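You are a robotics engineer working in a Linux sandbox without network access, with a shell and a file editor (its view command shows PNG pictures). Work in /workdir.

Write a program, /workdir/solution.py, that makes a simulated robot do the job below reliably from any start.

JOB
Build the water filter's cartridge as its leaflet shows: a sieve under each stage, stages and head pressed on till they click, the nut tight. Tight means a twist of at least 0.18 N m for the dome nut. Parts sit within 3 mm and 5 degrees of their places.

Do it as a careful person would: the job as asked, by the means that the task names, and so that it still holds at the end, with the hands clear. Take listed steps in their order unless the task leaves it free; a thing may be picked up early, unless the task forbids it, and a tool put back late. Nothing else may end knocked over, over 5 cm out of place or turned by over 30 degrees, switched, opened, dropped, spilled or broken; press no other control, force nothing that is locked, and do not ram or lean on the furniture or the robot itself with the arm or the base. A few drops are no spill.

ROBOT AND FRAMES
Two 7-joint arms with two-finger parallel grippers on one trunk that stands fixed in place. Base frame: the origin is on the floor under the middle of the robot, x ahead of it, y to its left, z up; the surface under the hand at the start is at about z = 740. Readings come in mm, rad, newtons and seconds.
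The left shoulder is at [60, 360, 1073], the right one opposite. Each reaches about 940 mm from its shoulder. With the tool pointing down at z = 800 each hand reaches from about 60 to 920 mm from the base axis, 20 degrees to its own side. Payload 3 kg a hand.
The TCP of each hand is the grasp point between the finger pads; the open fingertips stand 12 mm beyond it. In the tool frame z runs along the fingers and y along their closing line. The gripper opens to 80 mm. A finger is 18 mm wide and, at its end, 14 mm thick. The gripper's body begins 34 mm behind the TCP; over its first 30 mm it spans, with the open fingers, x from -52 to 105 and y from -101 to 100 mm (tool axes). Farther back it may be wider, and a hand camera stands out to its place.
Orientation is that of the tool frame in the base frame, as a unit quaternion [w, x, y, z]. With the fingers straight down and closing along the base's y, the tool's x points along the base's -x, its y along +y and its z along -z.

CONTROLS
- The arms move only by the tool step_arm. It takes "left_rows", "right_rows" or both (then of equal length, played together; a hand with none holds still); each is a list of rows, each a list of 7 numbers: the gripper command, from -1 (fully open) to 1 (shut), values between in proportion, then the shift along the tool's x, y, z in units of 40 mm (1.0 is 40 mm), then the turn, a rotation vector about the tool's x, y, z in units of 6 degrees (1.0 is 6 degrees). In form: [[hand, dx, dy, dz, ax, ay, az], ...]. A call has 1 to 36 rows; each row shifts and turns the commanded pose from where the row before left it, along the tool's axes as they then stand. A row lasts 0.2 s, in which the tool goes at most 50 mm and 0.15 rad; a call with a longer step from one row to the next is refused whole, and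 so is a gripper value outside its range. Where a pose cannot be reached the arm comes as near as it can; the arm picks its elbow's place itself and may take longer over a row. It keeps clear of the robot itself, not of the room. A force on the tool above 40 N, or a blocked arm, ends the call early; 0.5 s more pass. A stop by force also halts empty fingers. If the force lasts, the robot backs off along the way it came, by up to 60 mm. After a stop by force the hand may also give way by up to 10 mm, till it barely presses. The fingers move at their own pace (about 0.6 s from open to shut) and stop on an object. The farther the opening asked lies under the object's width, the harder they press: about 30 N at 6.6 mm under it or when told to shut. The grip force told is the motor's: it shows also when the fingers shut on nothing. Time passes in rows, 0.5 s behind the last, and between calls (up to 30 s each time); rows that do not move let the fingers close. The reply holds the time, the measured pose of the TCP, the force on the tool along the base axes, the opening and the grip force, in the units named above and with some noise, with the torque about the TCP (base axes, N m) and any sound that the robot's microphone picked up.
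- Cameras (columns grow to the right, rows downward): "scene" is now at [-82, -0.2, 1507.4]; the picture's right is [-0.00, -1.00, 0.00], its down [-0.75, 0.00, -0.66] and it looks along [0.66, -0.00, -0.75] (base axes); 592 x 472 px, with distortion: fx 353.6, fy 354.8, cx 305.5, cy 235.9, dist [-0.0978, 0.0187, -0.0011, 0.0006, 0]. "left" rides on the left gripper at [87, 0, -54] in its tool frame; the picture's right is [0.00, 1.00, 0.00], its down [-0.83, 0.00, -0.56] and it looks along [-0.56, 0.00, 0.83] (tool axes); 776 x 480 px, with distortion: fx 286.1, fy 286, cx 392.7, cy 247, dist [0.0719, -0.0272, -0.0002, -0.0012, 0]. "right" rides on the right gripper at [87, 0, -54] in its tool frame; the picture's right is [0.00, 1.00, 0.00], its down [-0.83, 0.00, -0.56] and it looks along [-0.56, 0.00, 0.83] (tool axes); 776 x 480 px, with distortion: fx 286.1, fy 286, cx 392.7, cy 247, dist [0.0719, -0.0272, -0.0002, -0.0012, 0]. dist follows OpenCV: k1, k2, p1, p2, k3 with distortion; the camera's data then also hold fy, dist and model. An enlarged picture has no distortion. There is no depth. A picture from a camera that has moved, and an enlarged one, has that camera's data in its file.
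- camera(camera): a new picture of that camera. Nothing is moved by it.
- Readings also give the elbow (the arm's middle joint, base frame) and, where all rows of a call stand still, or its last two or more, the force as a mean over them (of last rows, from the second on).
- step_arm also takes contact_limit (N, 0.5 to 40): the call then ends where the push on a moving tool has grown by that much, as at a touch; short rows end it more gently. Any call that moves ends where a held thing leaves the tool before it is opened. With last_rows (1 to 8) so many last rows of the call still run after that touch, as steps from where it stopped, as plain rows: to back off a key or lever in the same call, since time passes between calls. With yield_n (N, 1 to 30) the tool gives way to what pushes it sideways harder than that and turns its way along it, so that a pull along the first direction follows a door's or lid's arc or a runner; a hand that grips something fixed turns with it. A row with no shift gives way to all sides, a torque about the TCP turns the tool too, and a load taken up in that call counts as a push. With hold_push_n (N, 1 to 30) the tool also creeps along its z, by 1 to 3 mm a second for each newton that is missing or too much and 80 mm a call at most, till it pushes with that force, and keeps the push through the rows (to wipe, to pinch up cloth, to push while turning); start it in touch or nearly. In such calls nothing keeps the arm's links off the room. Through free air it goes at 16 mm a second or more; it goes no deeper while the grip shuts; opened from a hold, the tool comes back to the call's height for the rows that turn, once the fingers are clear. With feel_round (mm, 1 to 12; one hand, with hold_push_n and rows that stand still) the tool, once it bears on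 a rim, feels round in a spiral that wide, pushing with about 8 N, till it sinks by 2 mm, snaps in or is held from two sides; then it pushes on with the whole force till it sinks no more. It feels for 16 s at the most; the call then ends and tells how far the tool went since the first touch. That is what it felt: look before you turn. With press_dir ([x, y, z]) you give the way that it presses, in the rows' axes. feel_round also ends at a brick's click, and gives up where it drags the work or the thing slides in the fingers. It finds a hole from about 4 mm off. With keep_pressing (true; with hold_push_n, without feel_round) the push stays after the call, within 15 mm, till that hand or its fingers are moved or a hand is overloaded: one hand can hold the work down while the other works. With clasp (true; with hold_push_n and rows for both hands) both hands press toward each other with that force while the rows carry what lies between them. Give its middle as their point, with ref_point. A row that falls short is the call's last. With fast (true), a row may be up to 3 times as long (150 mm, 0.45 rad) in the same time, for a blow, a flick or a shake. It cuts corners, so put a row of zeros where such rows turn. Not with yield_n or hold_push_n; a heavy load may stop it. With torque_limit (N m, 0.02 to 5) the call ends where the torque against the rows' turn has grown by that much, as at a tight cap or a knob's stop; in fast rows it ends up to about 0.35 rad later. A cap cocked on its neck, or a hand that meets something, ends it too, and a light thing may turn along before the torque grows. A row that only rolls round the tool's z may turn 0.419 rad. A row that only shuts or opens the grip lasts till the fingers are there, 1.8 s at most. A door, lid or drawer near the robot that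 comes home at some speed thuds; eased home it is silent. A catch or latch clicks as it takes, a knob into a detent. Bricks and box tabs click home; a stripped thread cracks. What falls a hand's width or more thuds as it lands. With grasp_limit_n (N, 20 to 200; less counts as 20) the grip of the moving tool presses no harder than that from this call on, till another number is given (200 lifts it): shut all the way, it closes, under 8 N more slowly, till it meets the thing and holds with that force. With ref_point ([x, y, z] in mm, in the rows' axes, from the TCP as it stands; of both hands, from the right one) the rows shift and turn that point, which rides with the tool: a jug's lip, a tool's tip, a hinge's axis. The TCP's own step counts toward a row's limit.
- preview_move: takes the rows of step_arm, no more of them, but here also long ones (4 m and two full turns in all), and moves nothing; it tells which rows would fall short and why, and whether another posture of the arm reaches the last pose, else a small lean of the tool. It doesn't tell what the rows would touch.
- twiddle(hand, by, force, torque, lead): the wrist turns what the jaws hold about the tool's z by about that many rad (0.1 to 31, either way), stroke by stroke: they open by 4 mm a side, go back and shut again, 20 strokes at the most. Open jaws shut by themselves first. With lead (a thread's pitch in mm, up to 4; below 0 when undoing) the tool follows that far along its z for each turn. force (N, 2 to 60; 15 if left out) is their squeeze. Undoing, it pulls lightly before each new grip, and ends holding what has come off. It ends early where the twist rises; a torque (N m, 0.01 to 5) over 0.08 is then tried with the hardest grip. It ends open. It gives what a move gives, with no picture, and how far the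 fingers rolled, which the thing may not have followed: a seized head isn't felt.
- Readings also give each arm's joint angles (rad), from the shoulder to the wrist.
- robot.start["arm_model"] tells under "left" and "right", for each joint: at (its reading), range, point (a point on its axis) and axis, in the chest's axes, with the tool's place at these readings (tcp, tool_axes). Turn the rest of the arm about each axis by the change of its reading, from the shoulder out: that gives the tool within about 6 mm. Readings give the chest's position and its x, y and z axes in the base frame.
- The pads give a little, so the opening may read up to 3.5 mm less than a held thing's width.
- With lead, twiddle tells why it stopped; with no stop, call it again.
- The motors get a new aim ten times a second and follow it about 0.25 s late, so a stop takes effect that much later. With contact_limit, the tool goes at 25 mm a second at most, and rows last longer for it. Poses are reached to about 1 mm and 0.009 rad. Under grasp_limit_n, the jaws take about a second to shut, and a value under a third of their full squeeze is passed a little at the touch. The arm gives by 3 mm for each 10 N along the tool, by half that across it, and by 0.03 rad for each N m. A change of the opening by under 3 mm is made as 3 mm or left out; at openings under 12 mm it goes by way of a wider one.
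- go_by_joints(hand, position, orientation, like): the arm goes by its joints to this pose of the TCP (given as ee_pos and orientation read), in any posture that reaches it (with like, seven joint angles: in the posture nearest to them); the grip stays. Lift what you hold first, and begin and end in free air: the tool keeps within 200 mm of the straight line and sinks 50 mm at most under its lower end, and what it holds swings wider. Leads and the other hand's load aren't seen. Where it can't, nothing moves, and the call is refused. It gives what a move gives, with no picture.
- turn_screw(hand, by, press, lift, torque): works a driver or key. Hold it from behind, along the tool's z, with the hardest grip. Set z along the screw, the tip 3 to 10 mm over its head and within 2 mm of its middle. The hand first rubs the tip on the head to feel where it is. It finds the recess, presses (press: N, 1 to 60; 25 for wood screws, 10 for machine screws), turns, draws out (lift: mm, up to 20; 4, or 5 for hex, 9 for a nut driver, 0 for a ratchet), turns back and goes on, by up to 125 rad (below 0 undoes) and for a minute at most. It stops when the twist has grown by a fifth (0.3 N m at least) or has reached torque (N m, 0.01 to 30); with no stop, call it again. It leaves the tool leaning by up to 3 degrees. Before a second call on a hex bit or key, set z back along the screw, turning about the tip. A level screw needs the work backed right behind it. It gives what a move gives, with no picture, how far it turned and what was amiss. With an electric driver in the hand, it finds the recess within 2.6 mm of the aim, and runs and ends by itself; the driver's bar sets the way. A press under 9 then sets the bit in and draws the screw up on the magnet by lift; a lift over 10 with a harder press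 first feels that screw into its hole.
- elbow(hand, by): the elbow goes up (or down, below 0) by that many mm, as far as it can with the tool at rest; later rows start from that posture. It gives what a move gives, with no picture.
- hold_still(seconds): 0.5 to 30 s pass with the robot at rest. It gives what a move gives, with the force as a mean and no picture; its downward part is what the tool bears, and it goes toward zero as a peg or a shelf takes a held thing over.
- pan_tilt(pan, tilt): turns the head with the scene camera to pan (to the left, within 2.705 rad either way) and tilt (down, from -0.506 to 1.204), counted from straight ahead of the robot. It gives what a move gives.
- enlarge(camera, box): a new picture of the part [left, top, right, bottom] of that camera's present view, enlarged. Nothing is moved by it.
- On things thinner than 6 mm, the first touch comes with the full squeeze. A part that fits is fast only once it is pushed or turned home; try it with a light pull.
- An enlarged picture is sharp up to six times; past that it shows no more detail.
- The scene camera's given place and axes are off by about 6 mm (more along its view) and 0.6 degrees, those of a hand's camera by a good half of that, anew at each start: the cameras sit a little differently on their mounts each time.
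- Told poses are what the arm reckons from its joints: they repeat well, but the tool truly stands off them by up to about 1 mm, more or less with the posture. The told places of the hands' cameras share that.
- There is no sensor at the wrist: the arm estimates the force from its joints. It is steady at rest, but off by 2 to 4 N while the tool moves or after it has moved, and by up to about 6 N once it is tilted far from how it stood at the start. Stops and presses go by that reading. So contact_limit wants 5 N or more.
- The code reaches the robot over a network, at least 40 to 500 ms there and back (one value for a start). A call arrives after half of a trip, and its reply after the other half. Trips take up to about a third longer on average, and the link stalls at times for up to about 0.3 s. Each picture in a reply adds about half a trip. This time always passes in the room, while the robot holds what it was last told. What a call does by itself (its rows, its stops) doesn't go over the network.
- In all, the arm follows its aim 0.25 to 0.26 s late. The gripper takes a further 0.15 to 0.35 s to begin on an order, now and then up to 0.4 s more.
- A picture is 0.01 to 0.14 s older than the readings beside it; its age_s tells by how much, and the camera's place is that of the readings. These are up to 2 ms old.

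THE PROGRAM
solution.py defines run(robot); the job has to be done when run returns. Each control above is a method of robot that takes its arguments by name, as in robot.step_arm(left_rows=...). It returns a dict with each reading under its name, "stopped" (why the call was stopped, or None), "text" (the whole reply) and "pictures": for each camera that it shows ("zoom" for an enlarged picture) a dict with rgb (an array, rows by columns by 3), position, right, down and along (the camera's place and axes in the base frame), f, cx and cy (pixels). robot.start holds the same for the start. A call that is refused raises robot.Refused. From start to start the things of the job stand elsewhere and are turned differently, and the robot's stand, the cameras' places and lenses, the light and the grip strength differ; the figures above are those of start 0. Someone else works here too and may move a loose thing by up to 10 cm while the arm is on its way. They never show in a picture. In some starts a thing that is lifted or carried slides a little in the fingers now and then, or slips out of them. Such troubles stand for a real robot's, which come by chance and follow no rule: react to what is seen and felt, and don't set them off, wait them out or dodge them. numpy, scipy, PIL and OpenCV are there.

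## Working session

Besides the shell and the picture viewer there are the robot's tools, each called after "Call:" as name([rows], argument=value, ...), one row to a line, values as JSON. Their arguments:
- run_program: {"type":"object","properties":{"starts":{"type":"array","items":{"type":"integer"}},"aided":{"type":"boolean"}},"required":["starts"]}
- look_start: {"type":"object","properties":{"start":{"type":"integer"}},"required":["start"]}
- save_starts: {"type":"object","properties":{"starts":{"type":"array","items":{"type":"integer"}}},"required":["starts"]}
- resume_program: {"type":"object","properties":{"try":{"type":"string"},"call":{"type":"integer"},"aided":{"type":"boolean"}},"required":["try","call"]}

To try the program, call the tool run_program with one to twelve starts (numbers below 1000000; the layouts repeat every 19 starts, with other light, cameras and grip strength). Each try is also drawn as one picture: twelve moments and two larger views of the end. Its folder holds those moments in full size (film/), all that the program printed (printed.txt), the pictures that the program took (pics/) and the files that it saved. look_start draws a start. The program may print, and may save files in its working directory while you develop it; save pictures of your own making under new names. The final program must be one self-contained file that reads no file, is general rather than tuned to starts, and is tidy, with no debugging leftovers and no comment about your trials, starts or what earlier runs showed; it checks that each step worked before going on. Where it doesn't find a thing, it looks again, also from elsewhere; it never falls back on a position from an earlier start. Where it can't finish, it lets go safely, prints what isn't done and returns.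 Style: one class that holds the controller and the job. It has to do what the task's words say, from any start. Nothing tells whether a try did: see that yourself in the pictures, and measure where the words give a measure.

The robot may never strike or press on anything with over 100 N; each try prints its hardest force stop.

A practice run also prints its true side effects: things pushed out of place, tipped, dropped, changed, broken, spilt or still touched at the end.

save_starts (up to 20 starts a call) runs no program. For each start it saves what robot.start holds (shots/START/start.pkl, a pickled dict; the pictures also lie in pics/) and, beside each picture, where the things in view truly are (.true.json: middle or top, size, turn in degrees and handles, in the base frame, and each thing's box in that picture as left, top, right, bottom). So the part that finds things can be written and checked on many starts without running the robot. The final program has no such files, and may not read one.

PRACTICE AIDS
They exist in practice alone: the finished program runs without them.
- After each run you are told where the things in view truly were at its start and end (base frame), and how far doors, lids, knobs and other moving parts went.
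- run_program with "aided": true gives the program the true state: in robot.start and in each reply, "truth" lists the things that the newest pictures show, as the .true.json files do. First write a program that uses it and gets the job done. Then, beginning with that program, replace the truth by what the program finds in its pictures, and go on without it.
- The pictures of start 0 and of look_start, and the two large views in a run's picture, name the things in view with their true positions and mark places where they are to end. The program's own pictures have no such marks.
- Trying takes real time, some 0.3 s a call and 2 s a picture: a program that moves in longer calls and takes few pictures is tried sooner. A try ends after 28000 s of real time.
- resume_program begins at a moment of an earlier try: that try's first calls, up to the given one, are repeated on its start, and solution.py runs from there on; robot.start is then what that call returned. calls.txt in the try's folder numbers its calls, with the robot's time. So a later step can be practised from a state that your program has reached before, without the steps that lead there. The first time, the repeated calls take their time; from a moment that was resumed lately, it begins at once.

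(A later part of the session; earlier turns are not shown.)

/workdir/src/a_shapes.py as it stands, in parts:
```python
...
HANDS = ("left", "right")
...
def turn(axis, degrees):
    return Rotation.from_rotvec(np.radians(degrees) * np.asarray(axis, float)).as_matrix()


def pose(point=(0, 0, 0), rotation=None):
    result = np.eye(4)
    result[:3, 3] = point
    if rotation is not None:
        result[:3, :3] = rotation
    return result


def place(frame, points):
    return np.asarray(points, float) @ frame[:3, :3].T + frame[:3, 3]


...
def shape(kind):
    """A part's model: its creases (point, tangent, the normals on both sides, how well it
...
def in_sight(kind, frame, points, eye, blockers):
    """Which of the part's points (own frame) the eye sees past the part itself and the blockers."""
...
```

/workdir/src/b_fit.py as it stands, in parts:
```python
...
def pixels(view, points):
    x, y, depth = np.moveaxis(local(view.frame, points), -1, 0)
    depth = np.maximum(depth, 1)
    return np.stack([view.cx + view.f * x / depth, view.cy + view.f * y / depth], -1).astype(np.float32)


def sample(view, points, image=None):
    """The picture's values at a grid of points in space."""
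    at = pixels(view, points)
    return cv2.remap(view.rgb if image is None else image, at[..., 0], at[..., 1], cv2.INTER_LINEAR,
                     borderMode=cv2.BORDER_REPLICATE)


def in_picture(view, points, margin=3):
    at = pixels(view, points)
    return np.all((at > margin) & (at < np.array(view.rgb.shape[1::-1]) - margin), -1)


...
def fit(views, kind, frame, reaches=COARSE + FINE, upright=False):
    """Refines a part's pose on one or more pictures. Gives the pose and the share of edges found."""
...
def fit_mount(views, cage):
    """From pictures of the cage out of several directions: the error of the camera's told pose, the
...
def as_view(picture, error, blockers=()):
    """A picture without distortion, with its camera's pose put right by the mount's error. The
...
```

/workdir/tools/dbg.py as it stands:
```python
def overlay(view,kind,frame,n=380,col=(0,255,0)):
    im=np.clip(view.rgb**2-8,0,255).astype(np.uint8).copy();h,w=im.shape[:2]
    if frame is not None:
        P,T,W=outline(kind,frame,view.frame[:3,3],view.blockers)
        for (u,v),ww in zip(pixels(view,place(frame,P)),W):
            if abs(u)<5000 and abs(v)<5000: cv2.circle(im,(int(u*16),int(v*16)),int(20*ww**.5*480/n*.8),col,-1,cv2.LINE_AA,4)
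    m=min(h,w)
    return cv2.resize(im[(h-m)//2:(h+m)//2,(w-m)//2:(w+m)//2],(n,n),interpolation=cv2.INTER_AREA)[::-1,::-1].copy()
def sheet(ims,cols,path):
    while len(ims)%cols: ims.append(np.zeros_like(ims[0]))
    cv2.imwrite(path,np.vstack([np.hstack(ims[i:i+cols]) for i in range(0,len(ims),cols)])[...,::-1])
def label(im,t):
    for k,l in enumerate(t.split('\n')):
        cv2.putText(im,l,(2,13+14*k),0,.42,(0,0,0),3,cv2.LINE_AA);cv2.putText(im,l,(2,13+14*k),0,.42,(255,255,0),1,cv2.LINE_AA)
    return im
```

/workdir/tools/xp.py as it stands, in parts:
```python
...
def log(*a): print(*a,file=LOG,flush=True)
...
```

View /workdir/view/a.png

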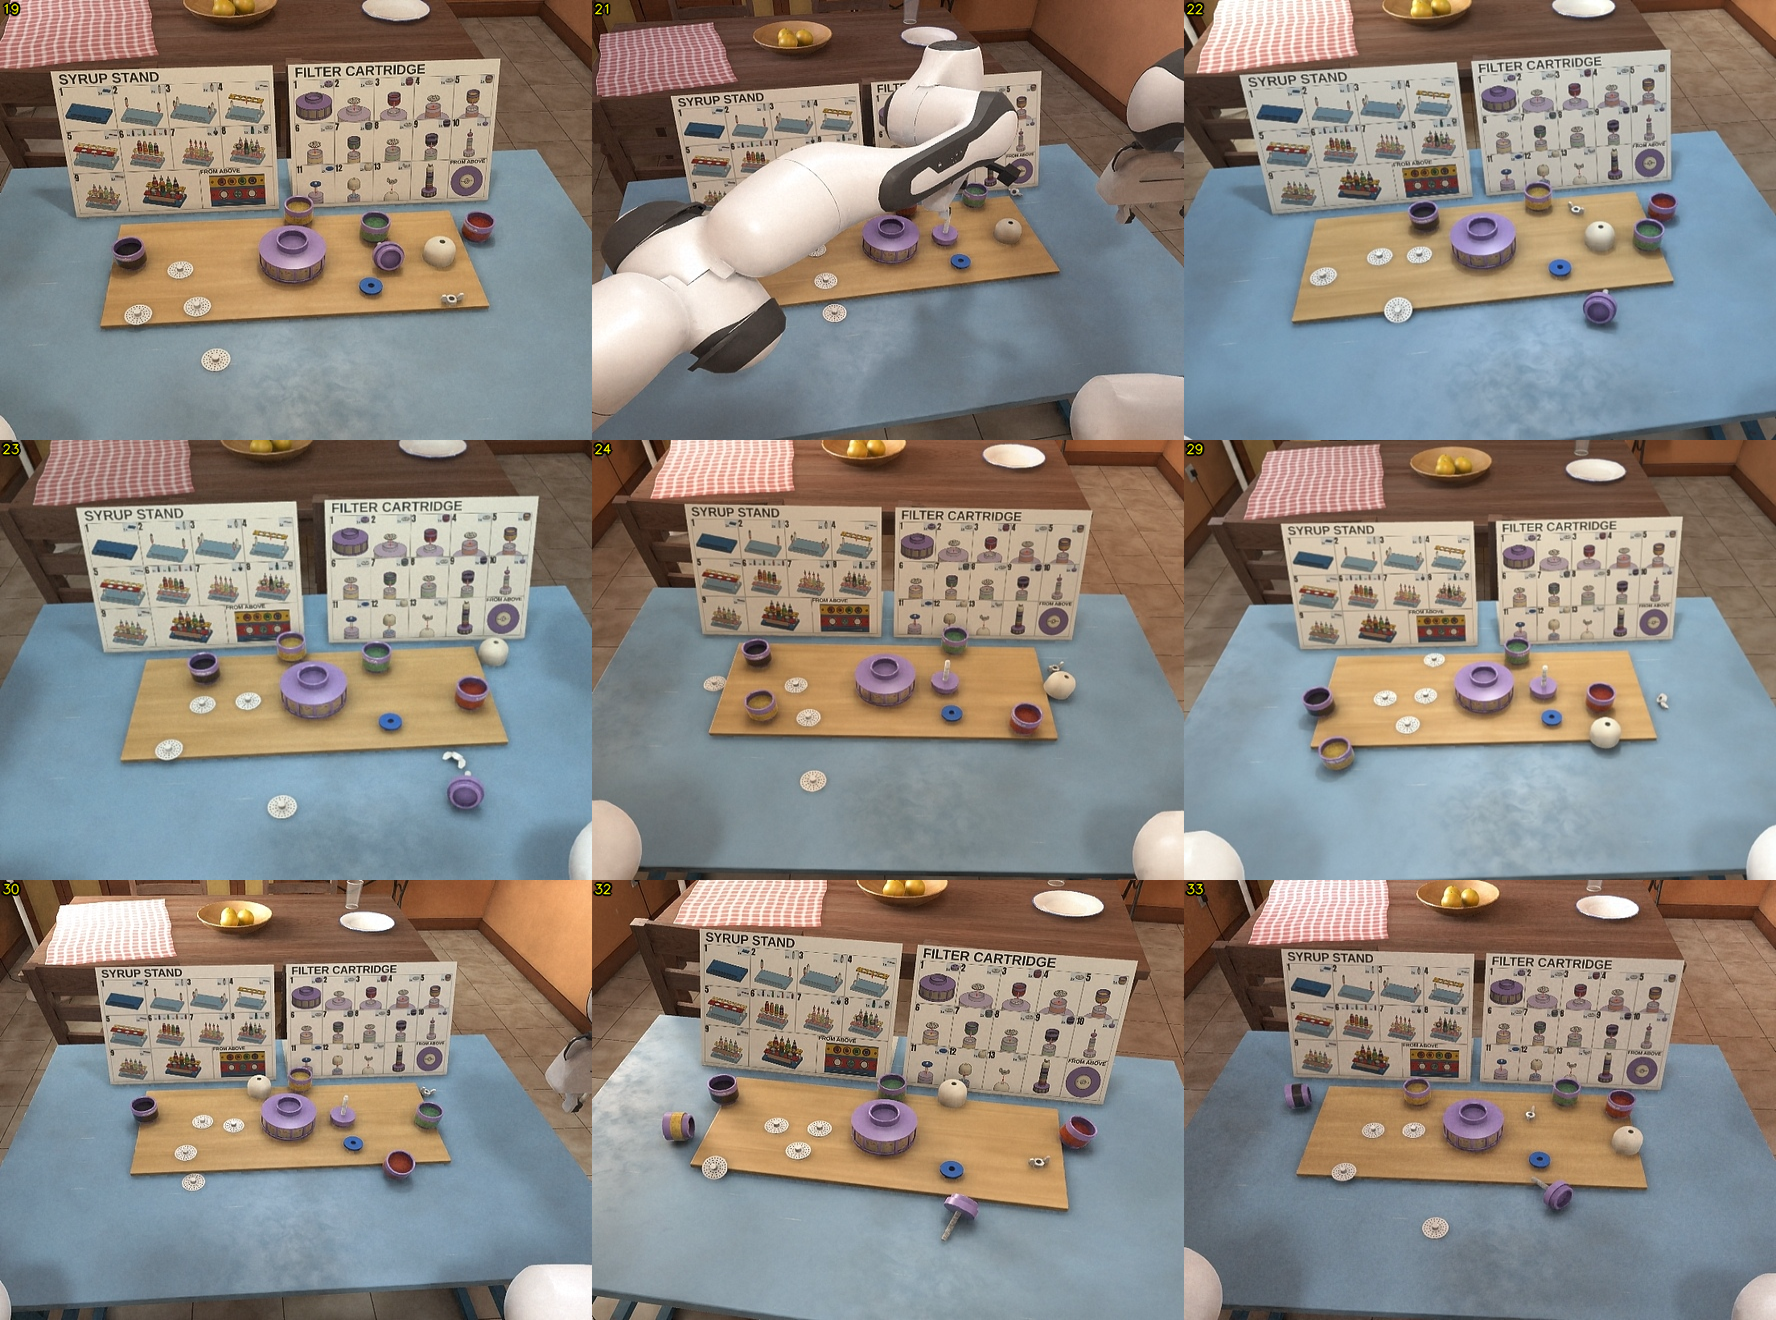

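View /workdir/view/b.png

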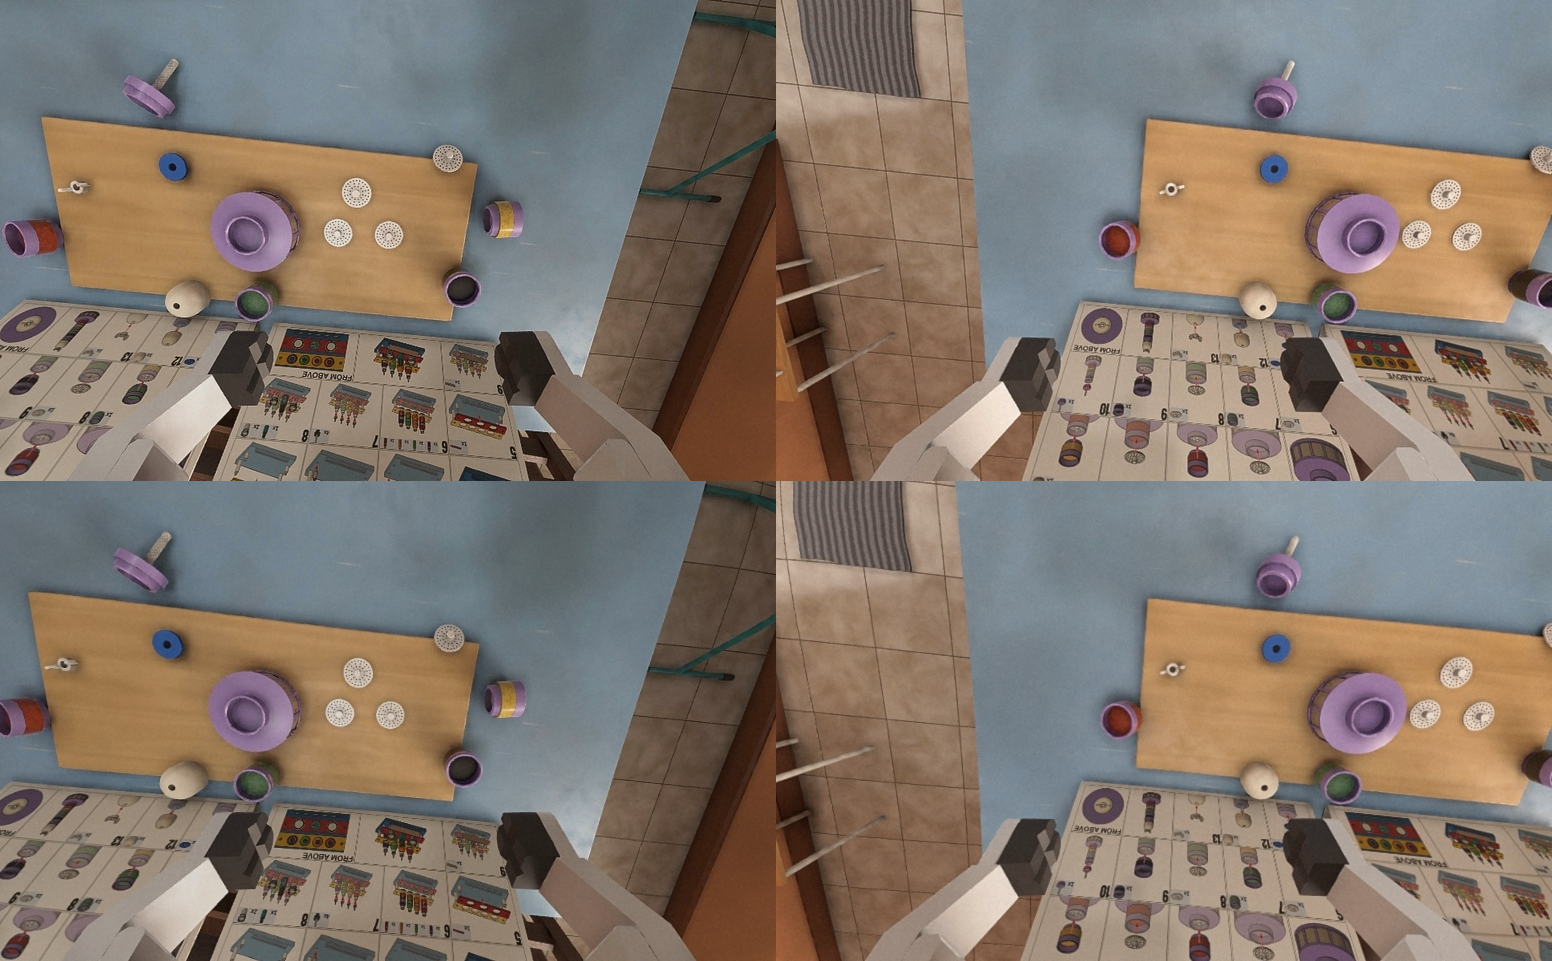

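```bash
cd /workdir && cat runs/011_start21/log.txt | cut -c1-220; cat > /tmp/v2.py <<'EOF'
import pickle,numpy as np
np.set_printoptions(precision=2,suppress=True,linewidth=200)
for s in (21,32):
    D=pickle.load(open(f'runs/011_start{s}/data.pkl','rb'))
    print(s,[np.array(D['start'][h+'_joint angles']) for h in('left','right')])
    for k,st,stop in D['joints']:
        h='left' if 'left_rows' in k else 'right'
        print(h,len(k[h+'_rows']),st[h][0][:3,3].round(0),st[h][0][:3,2],np.array(st[h][1]),stop)
EOF
python3 /tmp/v2.py
```

```text
move left [ 660  220 1150] -> [ 660.5  220.6 1149.9] ang 0.23 F [-0.1, -0.2, 0.7] w 80.0 None t 1.5
move right [ 660 -280 1150] -> [ 660.  -279.3 1149.6] ang 0.22 F [0.5, -1.1, 0.2] w 80.0 None t 2.9
move left [ 380  480 1080] -> [ 379.7  480.1 1079.9] ang 0.28 F [-1.0, -0.5, 1.4] w 80.0 None t 7.6
move right [ 635.6 -175.   938.2] -> [ 635.3 -174.5  938.4] ang 0.16 F [1.2, 0.2, 0.6] w 80.0 None t 9.5
move right [ 672.7 -160.4  972.8] -> [ 672.4 -160.2  972.9] ang 0.16 F [0.3, -1.2, -1.3] w 80.0 None t 12.4
move right [ 672.7 -189.6  972.8] -> [ 672.3 -188.9  972.4] ang 0.27 F [0.1, 0.4, 0.7] w 80.0 None t 17.3
move right [ 380 -480 1080] -> [ 379.8 -480.2 1081.1] ang 0.28 F [0.3, -0.3, 1.2] w 80.0 None t 20.4
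move left [ 635.6 -175.   938.2] -> [ 635.7 -174.5  937.8] ang 0.47 F [-1.8, 0.3, 0.5] w 80.0 None t 24.6
move left [ 672.7 -189.6  972.8] -> [ 658.  -183.9  960.5] ang 22.42 F [1.2, -1.5, 0.8] w 80.0 None t 28.6
move left [ 672.7 -160.4  972.8] -> [ 657.1 -183.1  960.3] ang 116.24 F [0.4, -1.9, -0.7] w 80.0 None t 29.6
move left [ 380  480 1080] -> [ 585.5 -264.1  967.2] ang 57.16 F [0.6, -1.5, 1.8] w 80.0 None t 31.5
21 [array([ 0.2 ,  0.11,  0.1 ,  2.01, -0.01,  1.02,  0.3 ]), array([ 0.14, -0.07,  0.09,  2.07,  0.01,  1.14,  0.22])]
left 4 [ 660.  221. 1150.] [-0.34  0.   -0.94] [0.15 0.46 0.08 1.19 0.04 1.84 0.23] None
right 3 [ 660. -279. 1150.] [-0.34 -0.   -0.94] [0.09 0.41 0.04 1.25 0.02 1.82 0.13] None
left 10 [ 380.  480. 1080.] [ 0.  0. -1.] [-0.13 -0.68 -0.21  2.67 -0.14  1.15 -0.23] None
right 6 [ 635. -174.  938.] [ 0. -0. -1.] [ 0.22  0.33  0.09  2.   -0.04  0.82  0.34] None
right 11 [ 672. -160.  973.] [-0.09  0.24 -0.97] [0.25 0.4  0.   1.78 0.31 1.01 1.31] None
right 21 [ 672. -189.  972.] [-0.09 -0.25 -0.97] [ 0.13  0.47  0.23  1.67 -0.33  1.22 -0.73] None
right 11 [ 380. -480. 1081.] [ 0. -0. -1.] [-0.26 -0.67 -0.09  2.67 -0.06  1.14 -0.3 ] None
left 18 [ 636. -174.  938.] [-0.  0. -1.] [ 0.61  0.99  0.28  0.89 -0.25  1.29  0.84] None
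left 11 [ 658. -184.  960.] [-0.09 -0.16 -0.98] [ 0.83  1.26 -0.6   0.42  0.75  1.52  1.43] None
left 21 [ 657. -183.  960.] [-0.1  -0.16 -0.98] [ 0.83  1.25 -0.6   0.42  0.75  1.53  1.39] None
left 18 [ 586. -264.  967.] [-0.05 -0.15 -0.99] [ 0.97  1.26 -0.6   0.4   0.71  1.49  1.73] None
32 [array([ 0.11, -0.12,  0.08,  2.38,  0.01,  0.88,  0.18]), array([ 0.38, -0.08,  0.09,  2.19,  0.01,  1.03,  0.46])]
left 5 [ 660.  220. 1150.] [-0.34 -0.   -0.94] [0.14 0.45 0.09 1.19 0.04 1.84 0.23] None
right 6 [ 659. -280. 1151.] [-0.34  0.   -0.94] [ 0.17  0.41 -0.07  1.26  0.07  1.81  0.1 ] None
left 10 [ 380.  480. 1079.] [ 0. -0. -1.] [-0.14 -0.68 -0.2   2.67 -0.13  1.15 -0.24] None
right 9 [644.  10. 939.] [-0. -0. -1.] [ 0.52  0.57  0.05  1.59 -0.04  0.98  0.58] None
right 11 [681.  25. 973.] [-0.09  0.24 -0.97] [ 0.53  0.65 -0.04  1.4   0.32  1.08  1.57] None
right 21 [681.  -4. 973.] [-0.09 -0.24 -0.97] [ 0.45  0.79  0.19  1.12 -0.29  1.46 -0.56] None
right 15 [ 381. -478. 1080.] [-0. -0. -1.] [-0.11 -0.68 -0.22  2.66 -0.15  1.15 -0.22] None
left 14 [643.  10. 938.] [-0.01  0.   -1.  ] [ 0.34  0.55  0.24  1.65 -0.15  0.96  0.64] None
left 11 [680.  -5. 974.] [-0.09 -0.24 -0.97] [0.38 0.61 0.13 1.47 0.21 1.04 1.6 ] None
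left 21 [681.  25. 973.] [-0.09  0.24 -0.97] [ 0.31  0.76  0.35  1.19 -0.39  1.45 -0.53] None
left 14 [ 380.  480. 1081.] [-0.  0. -1.] [-0.31 -0.66 -0.04  2.66 -0.03  1.15 -0.34] None
```

```bash
cd /workdir && cat > /tmp/v3.py <<'EOF'
import pickle,numpy as np,json,glob
np.set_printoptions(precision=1,suppress=True,linewidth=200)
for s in range(19):
    T={}
    for f in glob.glob(f'shots/{s}/**/*.true.json',recursive=True):
        J=json.load(open(f)); J=J if isinstance(J,list) else J.get('things',J)
        for t in J: T[(t['name'],tuple(t['centre']))]=t
    T=list(T.values())
    b=[t for t in T if 'board' in t['name']][0]; a=np.radians(b['yaw']+90); R=np.array([[np.cos(a),-np.sin(a)],[np.sin(a),np.cos(a)]])
    c=np.array(b['centre'][:2])
    print(s,c,b['yaw']+90,'L',round(np.linalg.norm(c-[60,360])),'R',round(np.linalg.norm(c-[60,-360])),[((np.array(t['centre'][:2])-c)@R,t['yaw']-b['yaw']) for t in T if 'leaflet' in t['name']],len(T))
pickle.dump(None,open('/tmp/x','wb'))
EOF
python3 /tmp/v3.py; ls shots/0 shots/0/pics; python3 - <<'EOF'
import json,glob
f=glob.glob('/workdir/shots/0/**/*scene*.true.json',recursive=True)[0]
J=json.load(open(f)); print(type(J)); print(str(J)[:600])
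EOF
```

```text
0 [654.  27.] 6.0 L 681 R 709 [(array([273.1, 225.7]), 0.0)] 15
1 [663. -85.] -5.0 L 749 R 663 [(array([ 278.6, -224.6]), 1.0)] 15
2 [ 678. -175.] 3.0 L 817 R 645 [(array([272.3, 227.1]), 0.0)] 15
3 [651.  38.] 3.0 L 673 R 713 [(array([276. , 222.9]), 0.0)] 15
4 [646. -64.] -4.0 L 723 R 657 [(array([275.1, 222.7]), 0.0)] 15
5 [609.   9.] -1.0 L 652 R 661 [] 14
6 [635. -38.] -2.0 L 699 R 659 [(array([ 273.1, -226.6]), 0.0), (array([275.4, 223.7]), 0.0)] 16
7 [651. -41.] 5.0 L 714 R 672 [(array([272.7, 226.1]), 0.0)] 15
8 [673.  63.] 4.0 L 681 R 745 [(array([ 268.7, -214.3]), 0.0)] 15
9 [ 694. -133.] -5.0 L 803 R 673 [] 14
10 [632.  14.] 0.0 L 669 R 683 [(array([ 278., -247.]), 1.0)] 15
11 [667. -64.] 2.0 L 740 R 675 [] 14
12 [677. -87.] -6.0 L 762 R 675 [(array([ 274.9, -223.5]), 0.0)] 15
13 [686.  10.] -6.0 L 717 R 727 [(array([ 274.9, -223.5]), 0.0)] 15
14 [628.  10.] -1.0 L 667 R 678 [(array([ 272.9, -221.3]), -2.0)] 15
15 [682. -17.] 7.0 L 727 R 710 [(array([ 259.8, -255.6]), -2.0), (array([273.4, 224.4]), 0.0)] 16
16 [611. -59.] -1.0 L 692 R 628 [(array([ 281.1, -232.1]), 0.0)] 15
17 [704. -47.] 4.0 L 762 R 716 [(array([ 282.2, -222.2]), 1.0)] 15
18 [685. -51.] -6.0 L 748 R 697 [(array([ 279.5, -258.2]), -1.0)] 15
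shots/0:
pics
start.pkl

shots/0/pics:
000_left.json
000_left.png
000_left.true.json
000_right.json
000_right.png
000_right.true.json
000_scene.json
000_scene.png
000_scene.true.json
<class 'dict'>
{'time_s': 0.0, 'things': [{'name': 'sieve disc', 'centre': [528.0, 190.0, 758.0], 'size': [48.0, 48.0, 13.0], 'yaw': 51.0, 'tilt': 0, 'foot_top_z': [752.0, 765.0], 'box': [227, 245, 245, 259]}, {'name': 'sieve disc', 'centre': [621.0, 235.0, 758.0], 'size': [48.0, 48.0, 13.0], 'yaw': -84.0, 'tilt': 0, 'foot_top_z': [752.0, 765.0], 'box': [217, 221, 234, 233]}, {'name': 'sieve disc', 'centre': [418.0, 145.0, 747.0], 'size': [48.0, 48.0, 13.0], 'yaw': -149.0, 'tilt': 0, 'foot_top_z': [740.0, 753.0], 'box': [239, 281, 258, 297]}, {'name': 'sieve disc', 'centre': [505.0, 289.0, 758.0], 'size': [4
```

```bash
cd /workdir && mkdir -p dev && cat > dev/env.py <<'EOF'
import pickle,glob,time,sys,json
exec(open('/workdir/src/a_shapes.py').read()); exec(open('/workdir/src/b_fit.py').read()); exec(open('/workdir/tools/dbg.py').read())
np.set_printoptions(precision=2,suppress=True,linewidth=200)
STARTS=(19,21,22,23,24,29,30,32,33,36,37)
KIND={'sieve disc':'sieve','rubber seal':'seal','ceramic dome':'dome','clay bead stage':'clay stage','sand stage':'sand stage','zeolite stage':'zeolite stage','carbon stage':'carbon stage','cartridge head':'head','dome nut':'nut','mineral stone cage':'cage'}
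def load(s): return pickle.load(open(f'/workdir/runs/011_start{s}/data.pkl','rb'))
def pic(p): return dict(p,rgb=cv2.imdecode(p['rgb'],1))
def find(D,w): return [t for t in D['truth'] if w in t['name']]
EOF
cat > /tmp/v4.py <<'EOF'
exec(open('/workdir/dev/env.py').read())
E={}
for s in STARTS:
    D=load(s); c=np.array(find(D,'cage')[0]['centre']); c[2]=752
    for h in HANDS:
        V=[as_view(pic(p),np.eye(4)) for p in D['cal'+h]]
        if s==21 and h=='left': V=V[:2]
        e,cage,q=fit_mount(V,pose(c+[2,-2,0])); E[s,h]=e
        print(s,h,e[:3,3],np.degrees(Rotation.from_matrix(e[:3,:3]).as_rotvec()),cage[:2,3]-c[:2],round(q,2))
pickle.dump(E,open('/workdir/dev/err.pkl','wb'))
ims=[]
for s in (32,36):
  D=load(s); t=find(D,'board')[0]; B=pose(t['centre'][:2]+[0],turn(Z,t['yaw']+90))
  print(find(D,'leaflet'))
  for name in('right','scenezoom'):
    v=as_view(pic(D[name]),E.get((s,name),np.eye(4))); im=pic(D[name])['rgb'].copy(); im=cv2.resize(im,None,fx=1.2,fy=1.2)
    for l in find(D,'filter cartridge leaflet'):
        L=pose(l['centre'][:2]+[0],turn(Z,l['yaw']+90))
        for x,z,col in((-96.5,740,(255,0,0)),(-20,1005,(0,255,0)),(0,1005,(0,0,255)),(20,1005,(255,0,255)),(-40,1005,(255,255,0))):
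            for y in np.linspace(-210,210,15):
                u=pixels(v,place(L,[x,y,z]))*1.2; cv2.circle(im,(int(u[0]),int(u[1])),2,col,-1)
    ims.append(cv2.resize(im,(930,620)))
sheet(ims,2,'view/a.png')
EOF
python3 /tmp/v4.py
```

```text
19 left [-0.92  0.79 -1.84] [ 0.01  0.01 -0.58] [-0.15 -0.2 ] 0.83
19 right [-0.51 -0.46  2.14] [-0.49 -0.86  1.15] [ 0.23 -0.18] 0.79
21 left [ 1.7   1.2  -2.11] [-0.2   0.21 -0.13] [ 0.09 -0.34] 0.81
21 right [ 1.   -1.15 -3.91] [ 0.15 -0.16  0.19] [ 0.12 -0.34] 0.79
22 left [ 7.26  1.72 -2.28] [ 0.1  -0.33  0.48] [-0.52 -0.62] 0.77
22 right [-2.9   0.35  7.1 ] [-0.13 -0.36 -0.15] [-0.01  0.13] 0.79
23 left [ 5.65  1.94 -1.83] [ 0.12 -0.81  0.78] [-0.34  0.43] 0.81
23 right [-1.3  -1.42 -3.79] [-0.06 -0.43  0.17] [-0.4 -0.3] 0.81
24 left [-0.59  3.18  1.69] [ 0.41  0.23 -1.21] [ 0.3  -0.05] 0.75
24 right [ 0.81  5.14 -2.6 ] [ 0.54  0.36 -0.26] [ 0.29 -0.38] 0.78
29 left [-0.1  -1.88  2.97] [-0.09  1.02 -1.  ] [-0.13  0.84] 0.81
29 right [ 2.76  1.6  -0.4 ] [-0.34 -0.23  0.58] [-0.06  1.09] 0.84
30 left [ 1.5  -1.9  -1.82] [ 0.05  0.67 -0.85] [0.46 0.  ] 0.69
30 right [ 3.66  0.2  -4.42] [ 0.1  -0.67  1.29] [ 0.47 -0.47] 0.79
32 left [3.13 1.42 2.  ] [-0.13  0.3  -0.22] [-0.2  -0.02] 0.83
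32 right [ 2.03 -0.3   0.21] [-0.07 -0.71  0.91] [-0.36 -0.08] 0.81
33 left [ 6.77  3.65 -5.5 ] [ 0.07 -0.53  1.38] [1.29 1.47] 0.78
33 right [2.78 6.34 3.49] [ 0.32  0.12 -0.37] [0.39 1.01] 0.76
36 left [ 0.37  3.64 -0.03] [ 0.24 -0.43  0.84] [ 0.36 -0.69] 0.73
36 right [ 0.8   4.53 -0.64] [ 0.12 -0.35  0.13] [ 0.07 -0.23] 0.8
37 left [-0.74 -4.66  0.28] [ 0.02  0.51 -1.11] [ 0.16 -0.25] 0.7
37 right [-3.79  2.13  3.84] [ 0.29  0.64 -0.34] [-0.    0.43] 0.76
[{'name': 'filter cartridge leaflet', 'centre': [936.0, -241.0, 873.0], 'size': [420.0, 193.0, 265.0], 'yaw': -96.0, 'tilt': 0, 'foot_top_z': [740.0, 1005.0]}]
[{'name': 'filter cartridge leaflet', 'centre': [1001.0, -249.0, 873.0], 'size': [420.0, 193.0, 265.0], 'yaw': -85.0, 'tilt': 0, 'foot_top_z': [740.0, 1005.0]}, {'name': 'syrup stand leaflet', 'centre': [961.0, 197.0, 873.0], 'size': [420.0, 193.0, 265.0], 'yaw': -86.0, 'tilt': 0, 'foot_top_z': [740.0, 1005.0]}]
```

View /workdir/view/a.png

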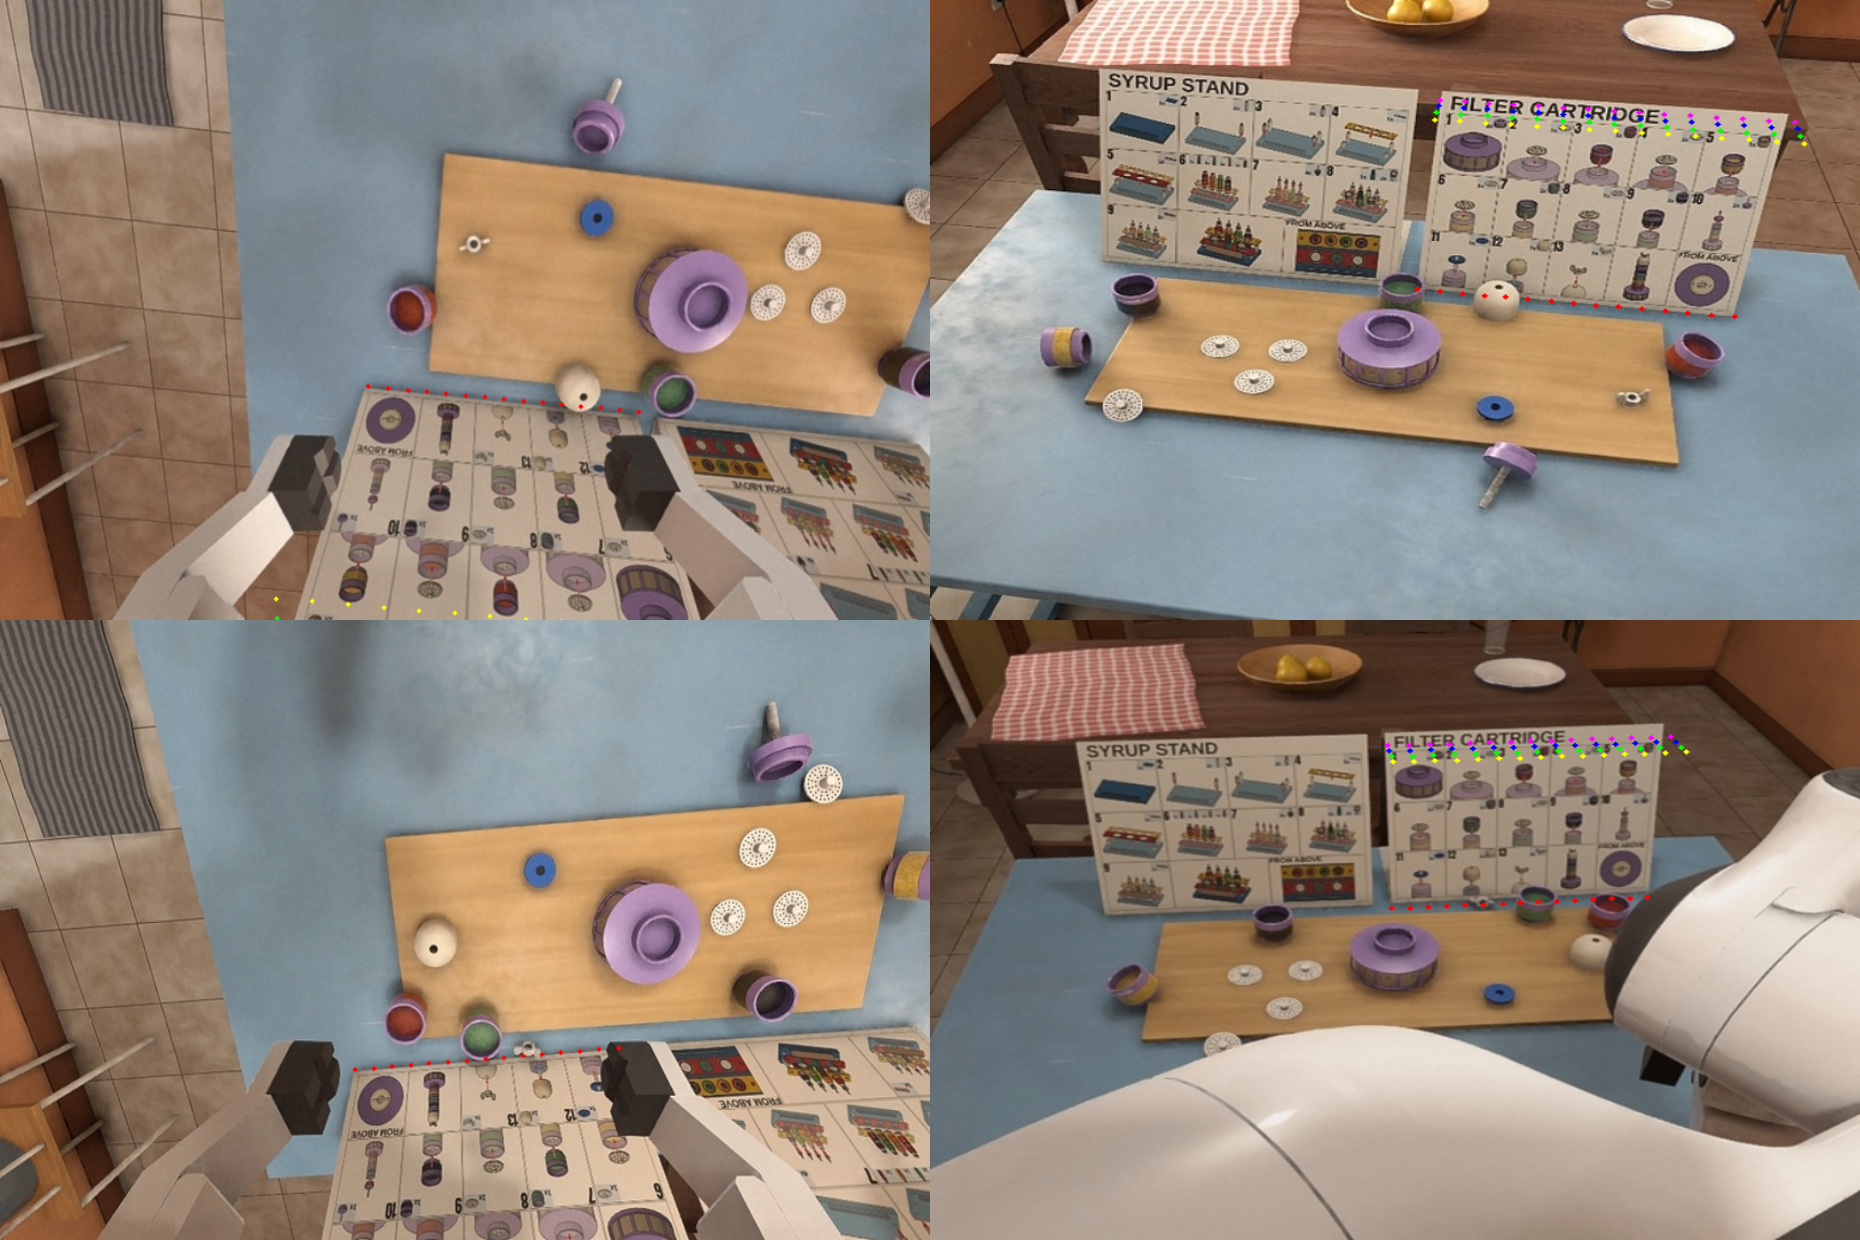

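```bash
cd /workdir
cat > /tmp/v5.py <<'EOF'
exec(open('/workdir/dev/env.py').read())
import matplotlib
EOF
python3 /tmp/v5.py 2>&1 | tail -1
cat > /tmp/v5.py <<'EOF'
exec(open('/workdir/dev/env.py').read())
E=pickle.load(open('dev/err.pkl','rb'))
S={}
def feat(rgb): # rgb = sqrt(val+8)
    l=2*np.log(rgb); return np.stack([l[...,0]-l[...,2],(l[...,0]+l[...,2])/2-l[...,1],l.mean(-1)],-1)
for s in STARTS:
    D=load(s); t=find(D,'board')[0]; B=pose(t['centre'][:2]+[752],turn(Z,t['yaw']+90)); ref={}
    for h in HANDS:
        v=as_view(pic(D[h]),E[s,h]); rng=np.random.default_rng(0)
        P=place(B,np.c_[rng.uniform(-135,135,3000),rng.uniform(-335,335,3000),np.zeros(3000)]); P=P[in_picture(v,P)]
        w=feat(sample(v,P[None])[0])
        P=place(B,np.c_[rng.uniform(-330,-150,3000),rng.uniform(-450,450,3000),np.zeros(3000)-12]); P=P[in_picture(v,P)]
        tb=feat(sample(v,P[None])[0]); ref[h]=(np.median(w,0)+np.median(tb,0))/2
        print(s,h,'wood',np.median(w,0),'table',np.median(tb,0),'diff',np.median(w,0)-np.median(tb,0))
        S.setdefault('wood',[]).append(w[:1000]-ref[h]);S.setdefault('table',[]).append(tb[:1000]-ref[h])
    for t,h,p in D['parts']:
        if t['tilt']>2: continue
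        k=KIND[t['name']]; v=as_view(pic(p),E[s,h]); F=pose(t['centre'][:2]+[t['foot_top_z'][0]],turn(Z,t['yaw']))
        F,q=fit([v],k,F); m=shape(k); vis=in_sight(k,F,m.skin,v.frame[:3,3],()); c=feat(sample(v,place(F,m.skin[vis])[None])[0])-ref[h]
        for col in set(m.colours[vis])-{None}: S.setdefault(col+(k if col=='white' else ''),[]).append(c[m.colours[vis]==col])
ims=[np.full((800,900,3),255,np.uint8) for _ in range(2)]
COL={'wood':(200,150,60),'table':(100,180,220),'purple':(150,50,200),'red':(220,0,0),'yellow':(220,220,0),'green':(0,160,0),'black':(0,0,0),'blue':(0,0,255),'whitesieve':(160,160,160),'whitedome':(255,150,200),'whitenut':(0,220,160),'whitehead':(120,80,60)}
for k,v in S.items():
    v=np.vstack(v); print(k,len(v),np.percentile(v,[5,50,95],axis=0).T.round(2).tolist())
    for a,b,c in v[np.random.default_rng(0).permutation(len(v))[:2500]]:
        cv2.circle(ims[0],(int(450+a*220),int(400-b*600)),1,COL[k],-1); cv2.circle(ims[1],(int(450+a*220),int(200-c*280)),1,COL[k],-1)
pickle.dump(S,open('dev/col.pkl','wb'))
sheet(ims,2,'view/a.png')
EOF
python3 /tmp/v5.py
```

```text
ModuleNotFoundError: No module named 'matplotlib'
19 left wood [ 0.64 -0.06  5.17] table [-0.13 -0.03  5.17] diff [ 0.77 -0.04 -0.  ]
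19 right wood [ 0.61 -0.08  4.81] table [-0.17 -0.03  4.83] diff [ 0.79 -0.04 -0.02]
21 left wood [ 0.59 -0.06  5.  ] table [-0.18 -0.02  5.08] diff [ 0.78 -0.04 -0.08]
21 right wood [ 0.64 -0.04  4.98] table [-0.16  0.01  5.04] diff [ 0.8  -0.04 -0.07]
22 left wood [ 0.47 -0.04  5.  ] table [-0.32 -0.01  4.96] diff [ 0.79 -0.03  0.04]
22 right wood [ 0.5  -0.06  4.97] table [-0.3  -0.02  4.96] diff [ 0.79 -0.04  0.01]
23 left wood [ 0.56 -0.07  5.07] table [-0.23 -0.03  5.13] diff [ 0.79 -0.04 -0.06]
23 right wood [ 0.67 -0.07  5.08] table [-0.12 -0.03  5.13] diff [ 0.8  -0.04 -0.05]
24 left wood [ 0.63 -0.08  4.99] table [-0.18 -0.04  5.  ] diff [ 0.81 -0.04 -0.01]
24 right wood [ 0.63 -0.08  5.05] table [-0.17 -0.04  5.06] diff [ 0.81 -0.04 -0.01]
29 left wood [ 0.57 -0.06  5.08] table [-0.21 -0.03  5.08] diff [ 0.78 -0.04  0.  ]
29 right wood [ 0.65 -0.06  5.16] table [-0.13 -0.02  5.18] diff [ 0.78 -0.04 -0.02]
30 left wood [ 0.59 -0.07  4.99] table [-0.2  -0.03  5.  ] diff [ 0.79 -0.04 -0.  ]
30 right wood [ 0.5  -0.09  5.01] table [-0.28 -0.05  4.98] diff [ 0.78 -0.04  0.03]
32 left wood [ 0.63 -0.07  4.89] table [-0.18 -0.03  4.91] diff [ 0.81 -0.04 -0.02]
32 right wood [ 0.63 -0.05  5.01] table [-0.16 -0.02  5.01] diff [ 0.79 -0.04 -0.01]
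33 left wood [ 0.66 -0.07  4.91] table [-0.16 -0.03  4.91] diff [ 0.82 -0.04 -0.  ]
33 right wood [ 0.64 -0.06  4.74] table [-0.19 -0.02  4.74] diff [ 0.83 -0.05  0.  ]
36 left wood [ 0.58 -0.06  4.88] table [-0.21 -0.02  4.9 ] diff [ 0.79 -0.04 -0.02]
36 right wood [ 0.64 -0.06  5.09] table [-0.14 -0.03  5.1 ] diff [ 0.78 -0.04 -0.01]
37 left wood [ 0.61 -0.06  5.08] table [-0.17 -0.02  5.12] diff [ 0.78 -0.03 -0.04]
37 right wood [ 0.53 -0.07  5.05] table [-0.26 -0.04  5.08] diff [ 0.79 -0.04 -0.02]
wood 22000 [[-0.27, 0.39, 0.49], [-0.04, -0.02, 0.27], [-0.49, -0.01, 0.17]]
table 22000 [[-0.43, -0.4, -0.31], [0.01, 0.02, 0.03], [-0.24, 0.01, 0.11]]
whitesieve 5647 [[-0.16, -0.06, 0.08], [0.02, 0.04, 0.05], [-0.05, 0.33, 0.49]]
blue 902 [[-1.15, -1.07, -0.47], [0.05, 0.07, 0.16], [-1.06, -0.35, -0.17]]
whitedome 2816 [[-0.03, 0.08, 0.26], [0.01, 0.02, 0.04], [-0.33, 0.15, 0.4]]
red 1387 [[-0.21, 0.46, 0.8], [0.0, 0.18, 0.34], [-0.78, -0.33, 0.19]]
purple 14494 [[-0.3, -0.24, 0.16], [0.09, 0.26, 0.37], [-0.79, -0.02, 0.25]]
yellow 1403 [[-0.25, 0.62, 0.87], [-0.19, -0.11, 0.14], [-0.64, -0.24, 0.54]]
green 1545 [[-0.22, -0.1, 0.42], [-0.23, -0.14, 0.17], [-0.69, -0.29, 0.05]]
black 1424 [[-0.22, -0.03, 0.53], [-0.04, 0.04, 0.21], [-1.17, -0.45, 0.58]]
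whitenut 632 [[-0.2, 0.0, 0.22], [0.02, 0.04, 0.05], [-0.14, 0.22, 0.56]]
whitehead 479 [[-0.18, -0.06, 0.06], [0.03, 0.05, 0.13], [-0.1, 0.2, 0.47]]
```

View /workdir/view/a.png

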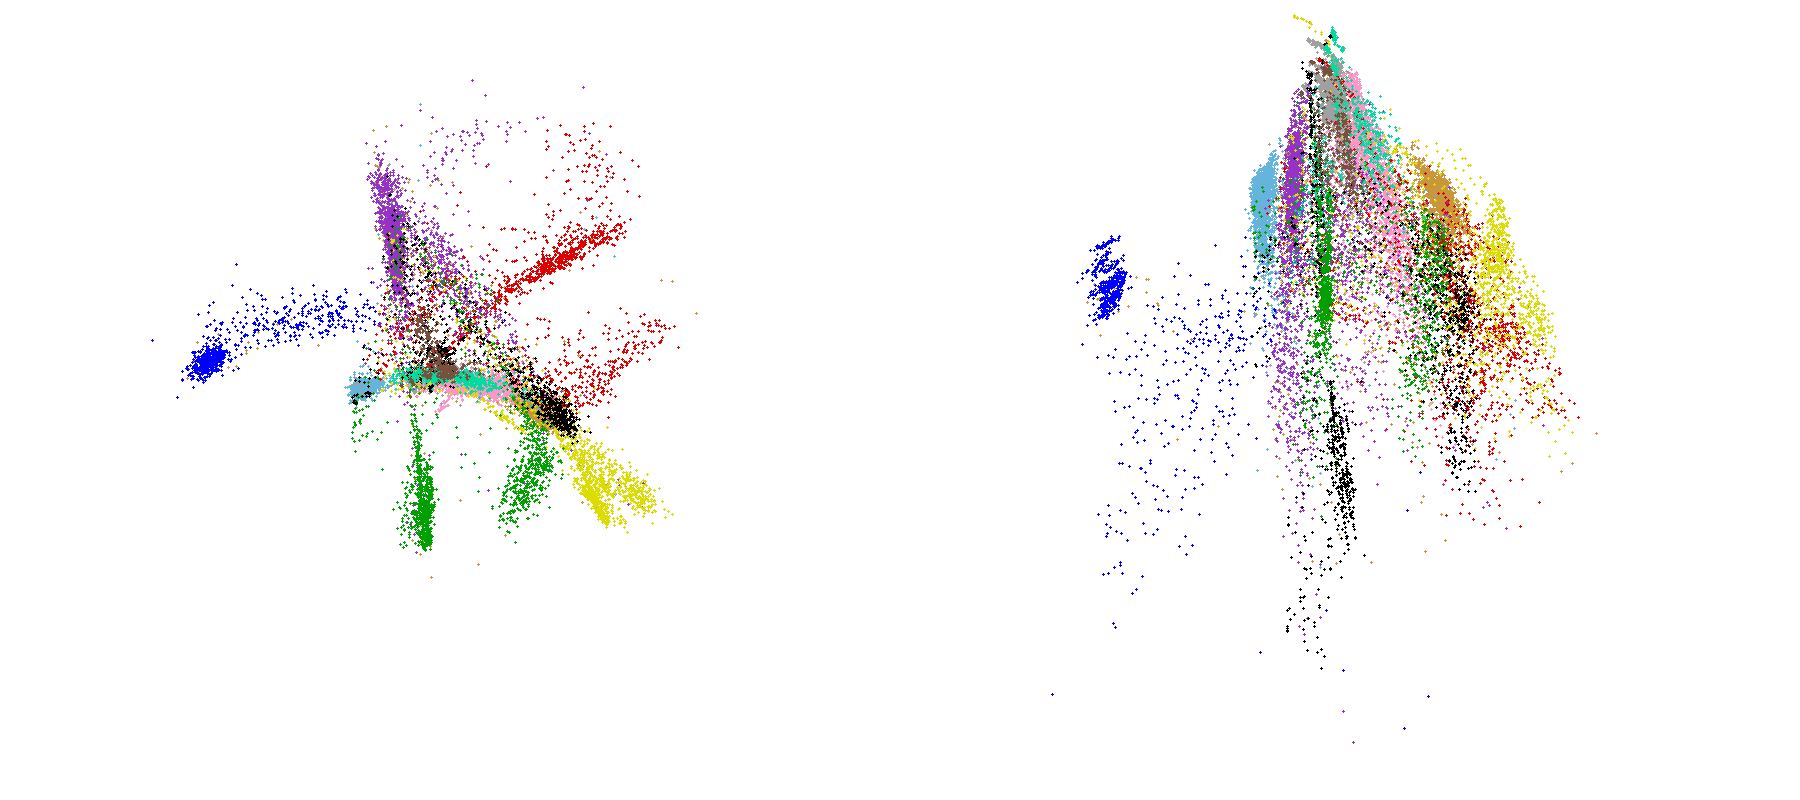

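```bash
cd /workdir && cat > /tmp/v6.py <<'EOF'
exec(open('/workdir/dev/env.py').read())
E=pickle.load(open('dev/err.pkl','rb'))
ims=[]
for s in STARTS:
    D=load(s)
    for t,h,p in D['parts']:
        if t['tilt']>2:
            v=as_view(pic(p),E[s,h]); ims.append(label(overlay(v,None,None,230),f"{s} {KIND[t['name']]} {t['tilt']}"))
print(len(ims)); sheet(ims,8,'view/a.png')
EOF
python3 /tmp/v6.py
```

```text
23
```

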